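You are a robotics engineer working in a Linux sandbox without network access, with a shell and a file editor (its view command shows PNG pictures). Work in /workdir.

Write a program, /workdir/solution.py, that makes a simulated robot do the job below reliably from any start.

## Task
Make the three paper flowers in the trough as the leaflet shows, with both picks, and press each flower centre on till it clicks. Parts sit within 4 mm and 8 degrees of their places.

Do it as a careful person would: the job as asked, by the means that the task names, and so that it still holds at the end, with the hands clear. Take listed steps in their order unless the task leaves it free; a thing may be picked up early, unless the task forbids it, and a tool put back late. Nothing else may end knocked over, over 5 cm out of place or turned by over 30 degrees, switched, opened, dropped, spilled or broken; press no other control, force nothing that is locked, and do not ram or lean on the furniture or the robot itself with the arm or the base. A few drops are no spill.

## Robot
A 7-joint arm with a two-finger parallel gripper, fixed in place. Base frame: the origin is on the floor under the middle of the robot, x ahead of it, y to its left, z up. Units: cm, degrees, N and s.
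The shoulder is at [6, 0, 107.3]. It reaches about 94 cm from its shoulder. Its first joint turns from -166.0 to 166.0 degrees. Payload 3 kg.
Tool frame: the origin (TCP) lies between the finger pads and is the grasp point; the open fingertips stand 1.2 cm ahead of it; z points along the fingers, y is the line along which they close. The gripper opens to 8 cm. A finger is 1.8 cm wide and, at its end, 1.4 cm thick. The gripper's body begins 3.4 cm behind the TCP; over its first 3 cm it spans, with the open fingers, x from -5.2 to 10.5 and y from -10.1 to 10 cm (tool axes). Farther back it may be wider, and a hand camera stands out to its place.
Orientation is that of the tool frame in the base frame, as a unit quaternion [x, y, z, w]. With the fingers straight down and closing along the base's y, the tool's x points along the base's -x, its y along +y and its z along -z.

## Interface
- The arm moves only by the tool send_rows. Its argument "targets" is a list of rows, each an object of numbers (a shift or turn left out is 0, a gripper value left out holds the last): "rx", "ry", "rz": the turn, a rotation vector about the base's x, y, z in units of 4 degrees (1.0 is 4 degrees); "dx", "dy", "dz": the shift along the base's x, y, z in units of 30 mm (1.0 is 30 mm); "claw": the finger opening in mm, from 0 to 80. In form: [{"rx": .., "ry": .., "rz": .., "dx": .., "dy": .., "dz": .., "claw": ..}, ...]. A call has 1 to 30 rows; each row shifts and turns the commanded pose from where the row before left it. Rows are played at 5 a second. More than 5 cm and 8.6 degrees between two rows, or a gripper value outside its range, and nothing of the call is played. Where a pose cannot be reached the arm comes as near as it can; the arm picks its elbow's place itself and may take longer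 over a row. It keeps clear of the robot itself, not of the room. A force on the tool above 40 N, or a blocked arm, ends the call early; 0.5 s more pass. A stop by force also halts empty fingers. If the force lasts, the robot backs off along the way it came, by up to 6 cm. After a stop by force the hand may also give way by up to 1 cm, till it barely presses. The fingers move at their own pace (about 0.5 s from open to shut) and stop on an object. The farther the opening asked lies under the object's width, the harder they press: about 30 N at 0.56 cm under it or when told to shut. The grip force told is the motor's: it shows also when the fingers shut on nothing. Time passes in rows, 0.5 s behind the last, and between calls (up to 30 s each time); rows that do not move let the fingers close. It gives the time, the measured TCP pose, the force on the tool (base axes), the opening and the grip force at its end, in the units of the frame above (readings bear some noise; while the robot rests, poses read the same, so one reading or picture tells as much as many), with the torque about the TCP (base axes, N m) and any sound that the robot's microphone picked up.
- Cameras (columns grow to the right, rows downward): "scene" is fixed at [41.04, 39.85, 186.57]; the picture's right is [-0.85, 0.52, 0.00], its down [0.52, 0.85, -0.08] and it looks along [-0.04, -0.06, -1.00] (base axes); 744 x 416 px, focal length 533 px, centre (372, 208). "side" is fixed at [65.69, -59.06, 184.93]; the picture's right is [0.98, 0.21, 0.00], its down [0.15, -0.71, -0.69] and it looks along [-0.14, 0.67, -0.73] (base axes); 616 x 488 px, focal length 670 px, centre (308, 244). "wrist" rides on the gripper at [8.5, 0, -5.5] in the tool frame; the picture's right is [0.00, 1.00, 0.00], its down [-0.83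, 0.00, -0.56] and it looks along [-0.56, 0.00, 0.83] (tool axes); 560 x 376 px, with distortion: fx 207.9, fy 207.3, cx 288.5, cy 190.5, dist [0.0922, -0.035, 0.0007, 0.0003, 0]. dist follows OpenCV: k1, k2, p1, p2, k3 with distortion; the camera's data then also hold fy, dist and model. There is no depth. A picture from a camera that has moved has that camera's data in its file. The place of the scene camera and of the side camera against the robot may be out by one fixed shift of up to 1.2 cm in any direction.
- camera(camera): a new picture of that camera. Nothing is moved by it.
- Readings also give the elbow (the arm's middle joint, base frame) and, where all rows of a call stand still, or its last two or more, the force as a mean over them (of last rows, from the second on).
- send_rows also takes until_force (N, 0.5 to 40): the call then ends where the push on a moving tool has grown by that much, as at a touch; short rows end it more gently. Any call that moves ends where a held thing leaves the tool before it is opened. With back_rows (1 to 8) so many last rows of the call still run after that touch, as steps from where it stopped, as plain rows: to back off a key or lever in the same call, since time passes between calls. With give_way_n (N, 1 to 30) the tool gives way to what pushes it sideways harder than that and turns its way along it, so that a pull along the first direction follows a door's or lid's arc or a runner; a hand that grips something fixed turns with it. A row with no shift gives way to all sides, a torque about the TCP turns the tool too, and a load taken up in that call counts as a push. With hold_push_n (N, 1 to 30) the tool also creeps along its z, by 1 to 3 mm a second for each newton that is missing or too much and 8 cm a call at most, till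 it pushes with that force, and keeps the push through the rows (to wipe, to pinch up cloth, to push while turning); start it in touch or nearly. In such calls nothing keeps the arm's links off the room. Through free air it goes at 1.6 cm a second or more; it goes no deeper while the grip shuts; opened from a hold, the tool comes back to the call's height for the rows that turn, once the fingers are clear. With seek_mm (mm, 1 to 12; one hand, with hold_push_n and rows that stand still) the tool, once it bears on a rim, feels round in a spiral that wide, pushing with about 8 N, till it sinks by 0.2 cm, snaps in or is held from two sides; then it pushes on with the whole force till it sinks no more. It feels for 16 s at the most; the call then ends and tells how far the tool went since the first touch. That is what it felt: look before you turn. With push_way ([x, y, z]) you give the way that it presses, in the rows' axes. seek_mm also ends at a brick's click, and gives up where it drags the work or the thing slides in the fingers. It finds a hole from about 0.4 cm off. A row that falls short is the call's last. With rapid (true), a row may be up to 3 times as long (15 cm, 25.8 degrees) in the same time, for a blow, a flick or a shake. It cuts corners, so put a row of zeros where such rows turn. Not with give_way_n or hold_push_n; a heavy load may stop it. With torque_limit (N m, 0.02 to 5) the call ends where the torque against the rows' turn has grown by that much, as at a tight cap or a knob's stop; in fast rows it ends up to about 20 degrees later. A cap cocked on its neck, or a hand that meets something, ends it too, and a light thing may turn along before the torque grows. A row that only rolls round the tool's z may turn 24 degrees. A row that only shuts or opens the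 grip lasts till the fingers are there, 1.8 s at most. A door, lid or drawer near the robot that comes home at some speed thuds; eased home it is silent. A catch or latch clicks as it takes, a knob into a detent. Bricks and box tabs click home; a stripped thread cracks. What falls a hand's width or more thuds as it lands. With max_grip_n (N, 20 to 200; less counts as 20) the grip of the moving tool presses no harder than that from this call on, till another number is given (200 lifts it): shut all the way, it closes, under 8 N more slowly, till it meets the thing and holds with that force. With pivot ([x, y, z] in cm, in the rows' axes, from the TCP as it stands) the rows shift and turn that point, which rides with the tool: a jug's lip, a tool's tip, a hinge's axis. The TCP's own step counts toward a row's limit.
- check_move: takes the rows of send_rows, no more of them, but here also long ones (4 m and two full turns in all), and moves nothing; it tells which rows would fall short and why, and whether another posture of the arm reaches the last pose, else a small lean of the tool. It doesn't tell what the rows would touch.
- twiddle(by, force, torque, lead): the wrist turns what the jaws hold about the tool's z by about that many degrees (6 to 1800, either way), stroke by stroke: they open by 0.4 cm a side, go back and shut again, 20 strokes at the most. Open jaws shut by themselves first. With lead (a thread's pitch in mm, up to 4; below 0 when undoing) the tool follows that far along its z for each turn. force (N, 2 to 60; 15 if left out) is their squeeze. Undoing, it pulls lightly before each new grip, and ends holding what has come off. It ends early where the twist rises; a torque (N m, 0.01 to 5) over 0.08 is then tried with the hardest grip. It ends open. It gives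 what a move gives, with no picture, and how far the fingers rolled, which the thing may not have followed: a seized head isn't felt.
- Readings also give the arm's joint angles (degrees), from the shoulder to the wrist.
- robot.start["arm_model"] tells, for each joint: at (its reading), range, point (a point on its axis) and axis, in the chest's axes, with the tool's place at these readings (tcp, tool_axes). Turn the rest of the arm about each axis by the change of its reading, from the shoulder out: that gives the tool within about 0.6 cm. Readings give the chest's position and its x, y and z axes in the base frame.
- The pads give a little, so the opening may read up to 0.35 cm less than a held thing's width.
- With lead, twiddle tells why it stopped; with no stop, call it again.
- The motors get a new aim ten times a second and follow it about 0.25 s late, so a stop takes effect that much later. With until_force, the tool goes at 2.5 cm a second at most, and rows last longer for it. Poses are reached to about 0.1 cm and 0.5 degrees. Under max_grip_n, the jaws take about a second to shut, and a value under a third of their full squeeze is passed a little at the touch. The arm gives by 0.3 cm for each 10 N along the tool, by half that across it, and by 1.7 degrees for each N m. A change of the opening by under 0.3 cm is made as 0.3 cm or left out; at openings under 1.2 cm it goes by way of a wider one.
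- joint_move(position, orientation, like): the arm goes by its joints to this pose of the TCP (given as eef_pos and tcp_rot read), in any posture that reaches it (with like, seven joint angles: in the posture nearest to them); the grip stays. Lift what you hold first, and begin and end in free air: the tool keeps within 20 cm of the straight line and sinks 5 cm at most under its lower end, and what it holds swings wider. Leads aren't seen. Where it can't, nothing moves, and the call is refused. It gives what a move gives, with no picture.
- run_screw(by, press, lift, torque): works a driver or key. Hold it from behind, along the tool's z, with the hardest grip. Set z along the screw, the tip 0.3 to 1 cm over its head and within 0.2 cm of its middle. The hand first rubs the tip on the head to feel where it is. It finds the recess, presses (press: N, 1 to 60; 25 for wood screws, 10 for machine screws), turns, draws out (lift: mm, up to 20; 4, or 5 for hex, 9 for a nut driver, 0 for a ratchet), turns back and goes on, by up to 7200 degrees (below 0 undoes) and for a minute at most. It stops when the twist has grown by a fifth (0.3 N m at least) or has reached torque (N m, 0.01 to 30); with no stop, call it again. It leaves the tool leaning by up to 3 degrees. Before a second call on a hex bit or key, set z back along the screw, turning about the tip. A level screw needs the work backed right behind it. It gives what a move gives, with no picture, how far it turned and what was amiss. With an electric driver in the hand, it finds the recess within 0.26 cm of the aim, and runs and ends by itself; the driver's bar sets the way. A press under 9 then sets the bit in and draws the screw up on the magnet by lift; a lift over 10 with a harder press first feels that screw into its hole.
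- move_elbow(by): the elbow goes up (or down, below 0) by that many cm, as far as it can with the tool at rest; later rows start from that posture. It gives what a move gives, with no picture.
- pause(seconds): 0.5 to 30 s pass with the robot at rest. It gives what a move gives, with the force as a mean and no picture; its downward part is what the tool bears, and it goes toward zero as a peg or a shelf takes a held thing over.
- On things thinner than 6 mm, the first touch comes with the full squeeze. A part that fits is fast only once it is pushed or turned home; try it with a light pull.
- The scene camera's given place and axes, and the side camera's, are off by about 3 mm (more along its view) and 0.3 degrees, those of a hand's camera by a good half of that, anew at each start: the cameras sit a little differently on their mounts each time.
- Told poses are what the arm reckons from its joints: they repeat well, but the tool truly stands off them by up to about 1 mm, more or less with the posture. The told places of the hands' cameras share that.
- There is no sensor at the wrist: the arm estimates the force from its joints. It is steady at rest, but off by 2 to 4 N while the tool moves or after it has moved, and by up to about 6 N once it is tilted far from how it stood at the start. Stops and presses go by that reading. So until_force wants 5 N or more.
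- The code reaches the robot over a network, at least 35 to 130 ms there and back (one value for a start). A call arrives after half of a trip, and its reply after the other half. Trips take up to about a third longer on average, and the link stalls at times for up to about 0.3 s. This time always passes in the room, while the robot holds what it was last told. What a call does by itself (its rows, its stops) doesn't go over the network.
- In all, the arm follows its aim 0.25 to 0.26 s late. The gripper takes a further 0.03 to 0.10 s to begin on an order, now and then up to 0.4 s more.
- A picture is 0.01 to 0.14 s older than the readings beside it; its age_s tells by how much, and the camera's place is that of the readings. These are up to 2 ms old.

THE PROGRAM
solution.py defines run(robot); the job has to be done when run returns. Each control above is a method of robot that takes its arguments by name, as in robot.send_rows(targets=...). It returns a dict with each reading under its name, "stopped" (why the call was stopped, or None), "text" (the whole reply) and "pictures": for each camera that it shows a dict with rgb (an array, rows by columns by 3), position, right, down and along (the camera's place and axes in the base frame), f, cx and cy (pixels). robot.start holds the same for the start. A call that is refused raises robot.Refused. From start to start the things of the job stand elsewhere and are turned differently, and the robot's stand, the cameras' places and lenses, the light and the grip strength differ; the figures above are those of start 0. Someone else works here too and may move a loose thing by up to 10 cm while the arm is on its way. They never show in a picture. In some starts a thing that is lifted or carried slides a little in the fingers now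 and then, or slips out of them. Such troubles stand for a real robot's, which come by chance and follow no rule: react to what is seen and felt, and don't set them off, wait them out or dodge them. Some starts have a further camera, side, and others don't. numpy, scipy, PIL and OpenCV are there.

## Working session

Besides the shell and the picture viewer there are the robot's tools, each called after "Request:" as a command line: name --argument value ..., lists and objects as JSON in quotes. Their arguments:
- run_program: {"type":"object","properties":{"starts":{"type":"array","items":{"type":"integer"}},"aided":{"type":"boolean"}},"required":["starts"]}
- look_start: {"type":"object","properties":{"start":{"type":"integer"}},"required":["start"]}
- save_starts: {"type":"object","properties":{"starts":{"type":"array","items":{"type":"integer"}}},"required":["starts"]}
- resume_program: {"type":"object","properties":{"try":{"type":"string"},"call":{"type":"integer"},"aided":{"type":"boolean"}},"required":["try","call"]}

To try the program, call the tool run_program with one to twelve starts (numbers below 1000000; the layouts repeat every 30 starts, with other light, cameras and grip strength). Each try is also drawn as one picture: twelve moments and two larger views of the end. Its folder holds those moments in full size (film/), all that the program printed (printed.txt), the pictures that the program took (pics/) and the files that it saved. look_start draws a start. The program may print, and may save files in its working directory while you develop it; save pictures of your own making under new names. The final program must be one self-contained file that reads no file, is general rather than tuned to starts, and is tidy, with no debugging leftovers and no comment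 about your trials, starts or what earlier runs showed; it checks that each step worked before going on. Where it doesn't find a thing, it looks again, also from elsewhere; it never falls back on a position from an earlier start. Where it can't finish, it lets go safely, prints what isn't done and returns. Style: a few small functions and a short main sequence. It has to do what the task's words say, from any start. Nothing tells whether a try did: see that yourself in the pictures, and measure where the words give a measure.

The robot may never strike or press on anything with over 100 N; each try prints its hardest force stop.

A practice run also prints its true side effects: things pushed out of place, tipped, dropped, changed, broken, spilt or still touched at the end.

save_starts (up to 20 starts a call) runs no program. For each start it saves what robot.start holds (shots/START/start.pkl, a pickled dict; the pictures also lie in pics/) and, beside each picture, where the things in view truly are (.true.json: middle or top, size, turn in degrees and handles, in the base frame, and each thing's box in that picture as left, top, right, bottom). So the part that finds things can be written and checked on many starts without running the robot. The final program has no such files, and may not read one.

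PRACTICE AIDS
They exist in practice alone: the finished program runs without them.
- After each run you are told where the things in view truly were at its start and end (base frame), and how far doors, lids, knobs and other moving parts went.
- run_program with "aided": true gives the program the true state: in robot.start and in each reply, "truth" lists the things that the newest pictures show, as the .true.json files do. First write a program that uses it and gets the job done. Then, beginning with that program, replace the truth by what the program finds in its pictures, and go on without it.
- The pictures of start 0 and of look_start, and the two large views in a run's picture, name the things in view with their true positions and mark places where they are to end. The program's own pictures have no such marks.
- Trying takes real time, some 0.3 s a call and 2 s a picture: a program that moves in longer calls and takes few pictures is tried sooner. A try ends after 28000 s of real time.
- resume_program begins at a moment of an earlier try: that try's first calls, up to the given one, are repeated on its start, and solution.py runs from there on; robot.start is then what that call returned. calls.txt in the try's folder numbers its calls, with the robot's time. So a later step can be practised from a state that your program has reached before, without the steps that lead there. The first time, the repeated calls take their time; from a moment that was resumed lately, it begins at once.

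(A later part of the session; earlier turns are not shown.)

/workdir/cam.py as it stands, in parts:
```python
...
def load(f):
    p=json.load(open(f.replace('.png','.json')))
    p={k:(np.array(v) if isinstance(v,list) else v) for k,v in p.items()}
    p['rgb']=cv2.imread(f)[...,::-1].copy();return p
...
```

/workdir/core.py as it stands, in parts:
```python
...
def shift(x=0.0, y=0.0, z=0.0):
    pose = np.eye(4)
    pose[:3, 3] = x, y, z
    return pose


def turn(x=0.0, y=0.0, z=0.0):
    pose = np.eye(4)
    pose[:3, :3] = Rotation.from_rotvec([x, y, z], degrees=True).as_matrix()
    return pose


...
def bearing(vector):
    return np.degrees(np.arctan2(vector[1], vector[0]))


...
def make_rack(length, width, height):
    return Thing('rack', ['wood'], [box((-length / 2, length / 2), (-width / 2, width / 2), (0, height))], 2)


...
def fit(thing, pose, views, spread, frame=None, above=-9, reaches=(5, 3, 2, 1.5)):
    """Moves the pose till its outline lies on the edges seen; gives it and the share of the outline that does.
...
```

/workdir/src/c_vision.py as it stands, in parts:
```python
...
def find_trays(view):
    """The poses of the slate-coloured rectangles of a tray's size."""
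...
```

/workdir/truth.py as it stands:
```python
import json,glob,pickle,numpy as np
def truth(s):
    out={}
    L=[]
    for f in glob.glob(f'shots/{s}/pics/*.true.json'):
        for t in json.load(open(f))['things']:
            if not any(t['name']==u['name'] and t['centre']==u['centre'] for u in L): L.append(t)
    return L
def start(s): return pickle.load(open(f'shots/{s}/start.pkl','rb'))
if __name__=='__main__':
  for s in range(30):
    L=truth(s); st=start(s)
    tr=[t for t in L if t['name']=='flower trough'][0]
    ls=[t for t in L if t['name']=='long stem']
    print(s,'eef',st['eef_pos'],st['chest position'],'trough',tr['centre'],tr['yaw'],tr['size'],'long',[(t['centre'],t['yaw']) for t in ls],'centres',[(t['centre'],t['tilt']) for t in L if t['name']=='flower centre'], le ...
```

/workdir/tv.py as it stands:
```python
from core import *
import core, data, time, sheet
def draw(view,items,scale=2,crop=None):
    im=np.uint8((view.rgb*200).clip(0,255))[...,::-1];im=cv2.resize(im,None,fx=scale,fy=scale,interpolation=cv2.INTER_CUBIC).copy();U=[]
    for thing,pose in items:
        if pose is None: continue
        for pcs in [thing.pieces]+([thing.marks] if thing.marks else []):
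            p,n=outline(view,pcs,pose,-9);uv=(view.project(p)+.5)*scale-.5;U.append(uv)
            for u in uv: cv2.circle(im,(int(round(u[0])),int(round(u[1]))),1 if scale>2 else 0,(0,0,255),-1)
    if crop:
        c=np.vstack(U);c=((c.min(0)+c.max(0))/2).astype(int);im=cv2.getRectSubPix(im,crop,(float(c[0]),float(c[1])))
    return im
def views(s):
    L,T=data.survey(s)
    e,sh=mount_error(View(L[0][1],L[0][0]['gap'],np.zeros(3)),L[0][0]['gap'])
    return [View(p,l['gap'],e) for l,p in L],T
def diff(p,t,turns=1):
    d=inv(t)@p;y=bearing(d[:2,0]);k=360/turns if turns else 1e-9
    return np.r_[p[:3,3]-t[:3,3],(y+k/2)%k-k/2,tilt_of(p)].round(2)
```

View /workdir/tmp/s.png

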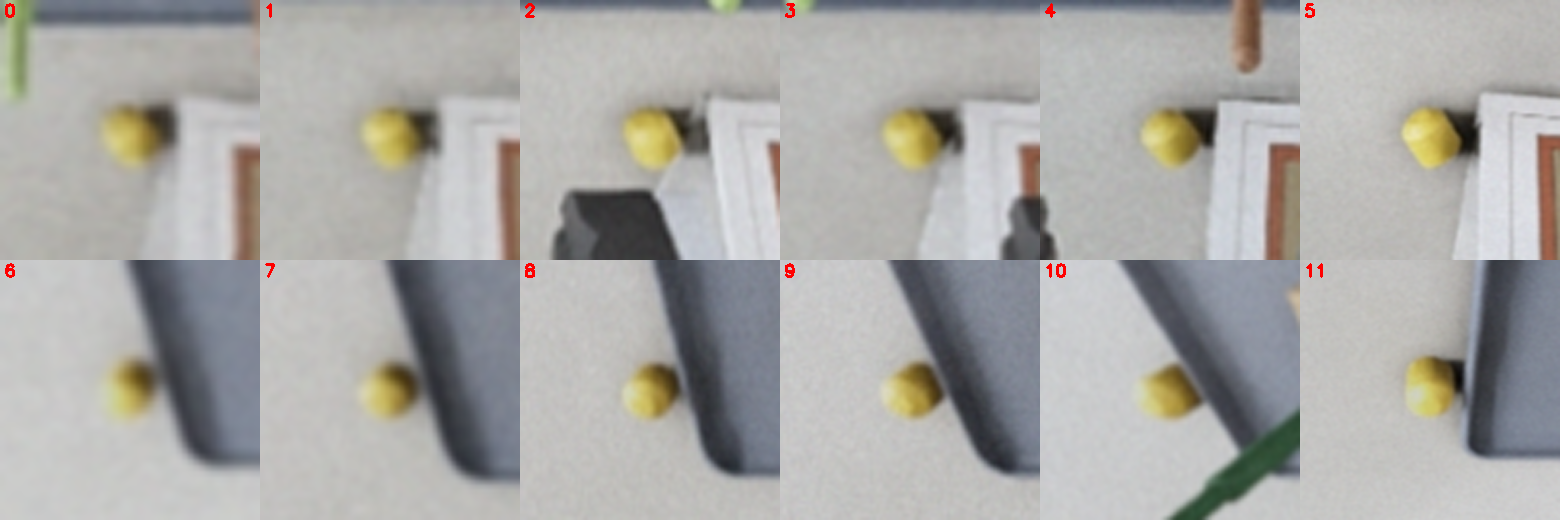

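```bash
cd /workdir; cat runs/014_start30/solution.py; cat runs/014_start30/printed.txt | head -50; ls runs/012_start0; cat runs/012_start0/solution.py | head -70
```

```text
import sys; sys.path.insert(0,'/workdir')
from dev import *
np.set_printoptions(precision=1,suppress=True,linewidth=200)
def run(robot):
    a=Arm(robot);rng=np.random.default_rng(0)
    def err(p): return (a.pos-p)*10
    def R(L): return a.rows([dict(dx=d[0]/3,dy=d[1]/3,dz=d[2]/3) for d in L])
    res={k:[] for k in ('plain','still','cam','i1','i2','i3','i4','desc','desc2','dither','d1','d2')}
    for k in range(8):
        p=np.array([50,32,92.])+np.r_[rng.uniform(-8,8,2),0];h=rng.uniform(-40,120)
        a.go(p+np.r_[rng.uniform(-8,8,2),4],tool(h));a.go(p);res['plain'].append(err(p))
        R([np.zeros(3)]);res['still'].append(err(p))
        c=robot.camera(camera='wrist')['pictures']['wrist'];Rm=Rot.from_quat(a.st['tcp_rot']).as_matrix()
        res['cam'].append((Rm.T@(c['position']-a.pos)-[8.5,0,-5.5])*10)
        for i in range(1,5):
            d=-err(p)/10*[1,1,0];a.p=a.p+d;R([d]);res['i%d'%i].append(err(p))
        for n in ('desc','desc2'):
            p=p-UP*1;d=-err(p)/10*[1,1,0]-UP*1;a.p=a.p+d;R([d/2,d/2]);res[n].append(err(p))
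        a.go(p+np.r_[rng.uniform(-8,8,2),4],tool(h));a.go(p)
        w=[np.array([np.cos(t*2.1),np.sin(t*2.1),0])*.25*(1-t/8) for t in range(9)]
        R(np.diff([np.zeros(3)]+w,axis=0));res['dither'].append(err(p))
    for k,v in res.items():
        if v: v=np.array(v);print(k,'rms',np.sqrt((v**2).mean(0)).round(2),'xy',np.hypot(v[:,0],v[:,1]),'z',v[:,2])
    r=robot.check_move(targets=[dict(dx=20)]);print(r.keys(),r['text'])
    r=robot.check_move(targets=[dict(dx=1)]);print(r['text'])
plain rms [0.5 0.5 0.8] xy [0.9 1.  0.5 0.8 0.7 0.6 0.3 0.3] z [ 0.  -1.  -0.4 -0.7 -1.5 -0.9 -0.1 -0.4]
still rms [0.5 0.4 0.7] xy [0.1 0.8 0.7 0.8 1.  0.4 0.3 0.4] z [ 0.2 -0.6 -0.6 -0.7 -1.3 -0.6 -0.4 -0.2]
cam rms [0.3 0.3 0.3] xy [0.2 0.5 0.6 0.4 0.1 0.8 0.4 0.2] z [0.4 0.2 0.2 0.2 0.1 0.2 0.4 0.3]
i1 rms [0.3 0.4 0.6] xy [0.2 0.2 0.5 0.6 0.6 0.6 0.3 0.4] z [ 0.2 -0.7 -0.6 -0.4 -0.7 -0.9 -0.4 -0.2]
i2 rms [0.4 0.6 0.6] xy [0.2 0.2 0.9 0.4 0.5 0.1 1.5 0.7] z [ 0.2 -0.6 -0.5 -0.5 -0.9 -0.6 -0.6 -0.5]
i3 rms [0.5 0.4 0.6] xy [0.2 0.2 0.8 0.9 0.5 0.1 0.9 0.4] z [ 0.2 -0.6 -0.5 -0.6 -1.  -0.6 -0.8 -0.4]
i4 rms [0.2 0.4 0.7] xy [0.5 0.2 0.2 0.3 0.4 0.1 0.8 0.4] z [ 0.1 -0.6 -1.  -0.6 -1.  -0.6 -0.6 -0.4]
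desc rms [0.4 0.4 0.6] xy [0.7 0.8 0.2 0.1 0.7 0.2 0.3 0.7] z [-0.2 -0.5 -0.8 -0.2 -1.1 -0.3 -0.7 -0.1]
desc2 rms [0.4 0.6 0.8] xy [0.6 0.6 0.2 0.9 1.  0.9 0.6 0.2] z [-0.5 -1.2 -0.9 -0.7 -0.5 -1.1 -0.4 -0.8]
dither rms [0.3 0.2 0.7] xy [0.1 0.4 0.2 0.2 0.5 0.4 0.7 0.2] z [-0.2 -0.8 -0.8 -0.7 -0.7 -0.8 -0.5 -0.5]
dict_keys(['stopped', 'text', 'would fall short', 'truth', 'pictures']) would fall short: row 1 (row 1: the arm is stretched; short by 37.5 cm and 0.0 degrees; no clear posture reaches the last pose from here)
every row is in reach
calls.txt
film
film.png
pics
printed.txt
solution.py
import sys; sys.path.insert(0,'/workdir')
from dev import *
def run(robot):
    robot.start=robot.send_rows(targets=[dict(dx=0)])
    a=Arm(robot)
    p=np.array([59.8,3,0]);s=np.array([48.8,24.95,0]);top=87.4
    a.go(p+UP*96,tool(0),claw=35);a.go(p+UP*77.0);a.claw(0,max_grip_n=40);a.go(p+UP*96)
    a.go(s+UP*96,tool(60));a.go(s+UP*(top+1.5+.3));a.truth('centre',s)
    a.go(s+UP*(top+1.5-.6),step=.2)
    for i in range(9):
        a.go(a.p-UP*.2,step=.2);a.truth('centre',s)
    a.claw(25);a.go(s+UP*96);a.truth('centre',s);a.truth('trough');a.truth('small',s);a.truth('large',s)
```

```bash
cd /workdir; grep -n "look\|park\|joint_move" runs/013_start30/solution.py | head; cat > t6.py <<'E'
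from tv import *
import truth
np.set_printoptions(suppress=True,linewidth=200,precision=1)
R=[];Z=[]
for s in range(30):
    L=truth.truth(s);g=lambda n:[np.array(t['centre'][:2]) for t in L if n in t['name']]
    try: a,b,c,h,f=g('long')[0],g('short')[0],g('medium')[0],g('heart')[0],g('butterfly')[0]
    except IndexError: continue
    x=(c-a)/norm(c-a);y=np.array([-x[1],x[0]]);o=(a+c)/2
    R.append([(p-o)@e for p in (a,b,c,h,f) for e in (x,y)]);Z.append(truth.start(s)['eef_pos'])
R=np.array(R);print(len(R),R.mean(0).round(2),R.std(0).round(2),np.array(Z).min(0),np.array(Z).max(0))
for s in data.RUNS:
    V,T=views(s);out=[]
    a,c=T['long'][:3,3],T['medium'][:3,3];F=shift(*(a+c)/2)@turn(z=bearing(c-a))
    for k in (0,3):
        out+=[(inv(F)@p)[:2,3] for p in find_trays(V[k]) if norm(p[:2,3]-a[:2])<20]
    for dims,y in (((19,3,2),0),((13,2.6,1.4),9)):
        r=make_rack(*dims);p,sh=fit(r,F@shift(y=y),[V[k] for k in (3,4,5,6,7,8,9)],(1,1,.05,.1,.1,5),reaches=(12,8,5,3,2,1.5));d=inv(F)@p;out.append(np.r_[d[:3,3],bearing(d[:,0]),sh*10])
    print(s,*out)
E
python3 t6.py
```

```text
14:    robot.start=robot.joint_move(position=list(p),orientation=list(tool(r).as_quat()),like=[r,-30,0,140,0,65,r])
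22:    T+=shot('park')
28:    def look(tag,q,h,claw=80):
31:    look('trough',p+UP*100,h);look('trough',p+UP*90,h)
35:    T+=look('right',p-dirv(fw)*8,fw);T+=look('right',p+dirv(fw)*5,fw)
37:        p=np.array(get(n)[0]['centre']);p[2]=85;look(n,p,fw,50)
40:        p=np.array(get(n)[0]['centre']);p[2]=90;look(n,p,fw,50)
43:        p=np.array(t['centre']);p[2]=98;a.go(p,tool(fw,lean_for(p,fw)));p[2]=86;look('centre',p,fw,40);a.go(a.p+UP*12)
45:    look('left',p-dirv(fw)*5,fw)
47:        p=np.array(t['centre']);p[2]=81;look(t['name'],p,fw,80)
30 [-6.5 -0.   0.   0.   6.5 -0.  -3.5  9.   4.   9. ] [0.  0.  0.  0.  0.  0.  0.  0.  0.1 0. ] [ -2.1  -4.9 100.8] [ 55.5  50.9 111.4]
30 [-2.4  9.1] [-2.3  9. ] [-0.1 -0.1  0.1  0.3  8.9] [0.1 8.9 0.1 0.  8.9]
33 [-1.9  9.3] [-2.2  9. ] [-0.  -0.  -0.   0.4  9. ] [ 0.2  9.  -0.   0.3  9.3]
37 [-2.1  9.2] [-2.1  9.1] [ 0.  -0.1 -0.   0.4  8.7] [ 0.2  8.9 -0.   0.3  8.2]
41 [-1.9  9.2] [-1.9  9. ] [ 0.1 -0.  -0.1 -0.   8.9] [ 0.3  9.  -0.1 -0.1  9.5]
51 [-1.8  9.2] [-1.9  9.1] [ 0.  -0.   0.  -0.1  9. ] [ 0.2  8.9  0.  -0.1  8.8]
59 [-1.8  9.7] [-2.1  9.1] [-0.1  0.  -0.  -0.   9. ] [ 0.1  9.  -0.  -0.2  9. ]
```

```bash
cd /workdir; sed -n 5,16p runs/013_start30/solution.py; python3 - <<'E'
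import pickle
st=pickle.load(open('shots/0/start.pkl','rb'));print(st.keys());print(st['pictures'].keys(),st['pictures']['scene'].keys())
E
grep -h "claw\|heard\|left" runs/00[6-9]_start0/printed.txt | cut -c1-260 | head -60
```

```text
def near(h,r,per): return h+np.round((r-h)/per)*per
def lean_for(p,h):
    for L in range(0,45,3):
        z=tool(h,L).as_matrix()[:,2];w=p-20.7*z-np.array([6,0,107.3]);u=dirv(radial(p));u=u-z*(u@z);u/=np.linalg.norm(u)
        if np.linalg.norm(w-8.8*u)<70.5: return L
    return 45
def run(robot):
    c=robot.start['pictures']['scene'];w=c['position']+c['along']*(75-c['position'][2])/c['along'][2]
    r=radial(w);p=np.array([6,0,112])+38*dirv(r)
    robot.start=robot.joint_move(position=list(p),orientation=list(tool(r).as_quat()),like=[r,-30,0,140,0,65,r])
    print(robot.start['text'][:700])
    a=Arm(robot);log=[]
dict_keys(['stopped', 'text', 'clock', 'eef_pos', 'tcp_rot', 'contact_force', 'torque', 'finger_gap', 'gripper_force', 'joint angles', 'elbow', 'chest position', 'chest axes', 'pictures', 'arm_model'])
dict_keys(['scene', 'wrist', 'side']) dict_keys(['position', 'right', 'down', 'along', 'f', 'cx', 'cy', 'age_s', 'rgb'])
rows {'claw': 62} 1 {'max_grip_n': 20} [32.87, 59.69, 78.08] [-0.372, 0.928, 0.001, 0.002] F [-1.4, 1.6, 0.4] gap 6.21 0.0 None t 25.1 ['mean force: [-1.41, 1.73, 0.42]']
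rows {'claw': 58} 1 {'max_grip_n': 20} [32.87, 59.69, 78.08] [-0.372, 0.928, 0.001, 0.002] F [-1.4, 1.7, 0.5] gap 5.8 0.1 None t 26.4 ['mean force: [-1.43, 1.73, 0.41]']
rows {'claw': 55} 1 {'max_grip_n': 20} [32.87, 59.7, 78.04] [-0.372, 0.928, 0.001, 0.002] F [-1.7, 2.5, 1.2] gap 5.51 0.1 None t 27.7 ['mean force: [-1.48, 1.93, 1.14]']
rows {'claw': 52} 1 {'max_grip_n': 20} [32.88, 59.7, 78.06] [-0.372, 0.928, 0.001, 0.002] F [-1.7, 2.6, 1.6] gap 5.16 1.6 stopped in row 1: the held thing left the tool; the commanded pose is now the measured one t 28.8 ['mean force: [-1.73, 2.62, 1.43]', 'sto
rows {'claw': 50} 1 {'max_grip_n': 20} [32.87, 59.7, 78.07] [-0.372, 0.928, 0.001, 0.002] F [-1.7, 2.5, 1.4] gap 4.96 3.6 stopped in row 1: the held thing left the tool; the commanded pose is now the measured one t 29.7 ['mean force: [-1.74, 2.56, 1.49]', 'sto
rows {'claw': 68} 1 {} [32.77, 59.79, 78.16] [-0.373, 0.928, -0.001, 0.001] F [-0.5, 0.3, 0.6] gap 6.76 0.0 None t 32.7 ['mean force: [-0.41, -0.02, 0.66]']
rows {'claw': 30} 1 {'max_grip_n': 20} [73.32, 6.82, 80.99] [-0.384, 0.924, -0.002, 0.003] F [-0.3, -0.2, 0.2] gap 2.96 0.1 None t 41.8 ['mean force: [-0.24, -0.21, 0.29]']
rows {'claw': 26} 1 {'max_grip_n': 20} [73.32, 6.82, 80.99] [-0.384, 0.924, -0.002, 0.003] F [-0.4, -0.2, 0.4] gap 2.58 1.0 None t 43.1 ['mean force: [-0.26, -0.2, 0.31]']
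rows {'claw': 22} 1 {'max_grip_n': 20} [73.32, 6.82, 80.99] [-0.384, 0.924, -0.002, 0.003] F [-0.2, -0.1, 0.4] gap 2.49 16.0 None t 44.1 ['mean force: [-0.26, -0.18, 0.33]']
rows {'claw': 20} 1 {'max_grip_n': 20} [73.32, 6.82, 80.99] [-0.384, 0.924, -0.002, 0.003] F [-0.3, -0.2, 0.3] gap 2.49 16.5 None t 44.8 ['mean force: [-0.24, -0.2, 0.31]']
claw 15 2.49 17.6 [-2.9, 1.5, 1.7] 
claw 45 4.49 0.0 [-2.4, 0.1, 1.9] 
claw 15 2.67 17.2 [-2.0, 2.8, 0.5] 
claw 45 4.47 0.1 [0.2, 1.4, 0.8] 
claw 0 0.61 18.6 [-0.3, 1.3, 0.4] 
claw 30 2.99 0.1 [-1.3, 0.3, 1.4] 
claw 0 0.61 18.5 [-1.1, 0.8, -1.6] 
claw 30 2.99 0.0 [-1.1, 1.2, 2.2] 
claw 0 0.61 18.4 [-1.1, 1.3, 1.0] 
claw 30 3.02 0.1 [-1.2, 1.1, 1.1] 
claw 0 1.33 18.8 [0.2, 0.8, 1.4] 
claw 25 2.52 0.1 [-2.1, -0.4, 2.1] 
claw 0 1.3 19.0 [-0.3, 1.0, 0.1] 
claw 25 2.52 0.0 [-1.4, 1.4, 1.6] 
claw 0 0.0 16.7 [-2.1, 1.0, 0.8] 
claw 25 2.49 0.1 [-0.6, 2.1, 1.9] 
claw 51 5.1 0.0 [-0.5, 0.3, 0.4] 
claw 66 6.58 0.1 [-0.8, 0.8, 1.3] 
claw 51 4.99 0.1 [-0.6, 0.7, 0.1] 
claw 66 6.58 0.0 [-0.3, 0.6, 1.3] 
claw 49 4.9 0.0 [-0.7, 2.6, 0.5] 
claw 64 6.41 0.0 [-1.3, 0.8, 0.1] 
claw 35 3.51 0.1 [-0.9, 1.7, 0.5] 
claw 50 4.99 0.0 [-1.3, 1.8, 0.1] 
claw 35 3.51 0.2 [-2.1, 1.8, -0.5] 
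claw 50 4.99 0.1 [-0.9, 1.2, 1.4] 
claw 34 3.42 0.0 [-3.1, 0.7, 0.3] 
claw 49 4.93 0.0 [-1.5, 1.4, 1.6] 
claw 0 0.0 23.4 [-1.0, 1.5, 2.1] 
claw 25 2.49 0.1 [-1.0, 0.6, 1.8] 
claw 0 1.33 18.3 [0.1, 0.7, 1.3] 
claw 25 2.52 0.2 [-1.1, 0.9, -0.2] 
claw 0 1.3 17.9 [-0.5, 0.5, 0.4] 
claw 25 2.52 0.0 [-0.3, 1.0, 0.3] 
claw 0 1.33 19.4 [-1.4, -0.8, 0.0] 
claw 25 2.52 0.1 [-0.5, -0.2, 1.9] 
claw 51 4.7 1.5 [0.0, 0.9, 1.0] ['heard: crack', 'stopped in row 1: the held thing left the tool; the commanded pose is now the measured one']
claw 66 6.61 0.1 [-2.0, 0.4, 0.3] 
claw 51 5.13 0.1 [-2.0, 2.5, -0.6] ['heard: crack', 'stopped in row 1: the held thing left the tool; the commanded pose is now the measured one']
claw 66 6.64 0.0 [-1.8, 1.0, 2.4] 
claw 49 4.96 2.4 [-2.2, 2.5, 1.7] 
claw 64 6.38 0.0 [-0.8, 2.3, 0.9] 
claw 35 3.65 8.7 [-1.4, 1.4, 1.0] 
claw 50 5.02 0.1 [-1.2, 1.8, -0.5] 
claw 35 3.62 8.0 [-1.5, 1.4, -0.2] 
claw 50 5.02 0.0 [-1.2, 0.8, 1.6] 
claw 34 3.54 7.7 [-2.5, 1.2, 0.7] 
claw 49 4.93 0.0 [0.2, 0.9, 1.4] 
claw 0 1.45 30.6 [0.7, 0.8, 0.4] 
claw 25 2.44 0.0 [-0.4, 1.5, -0.5] 
```

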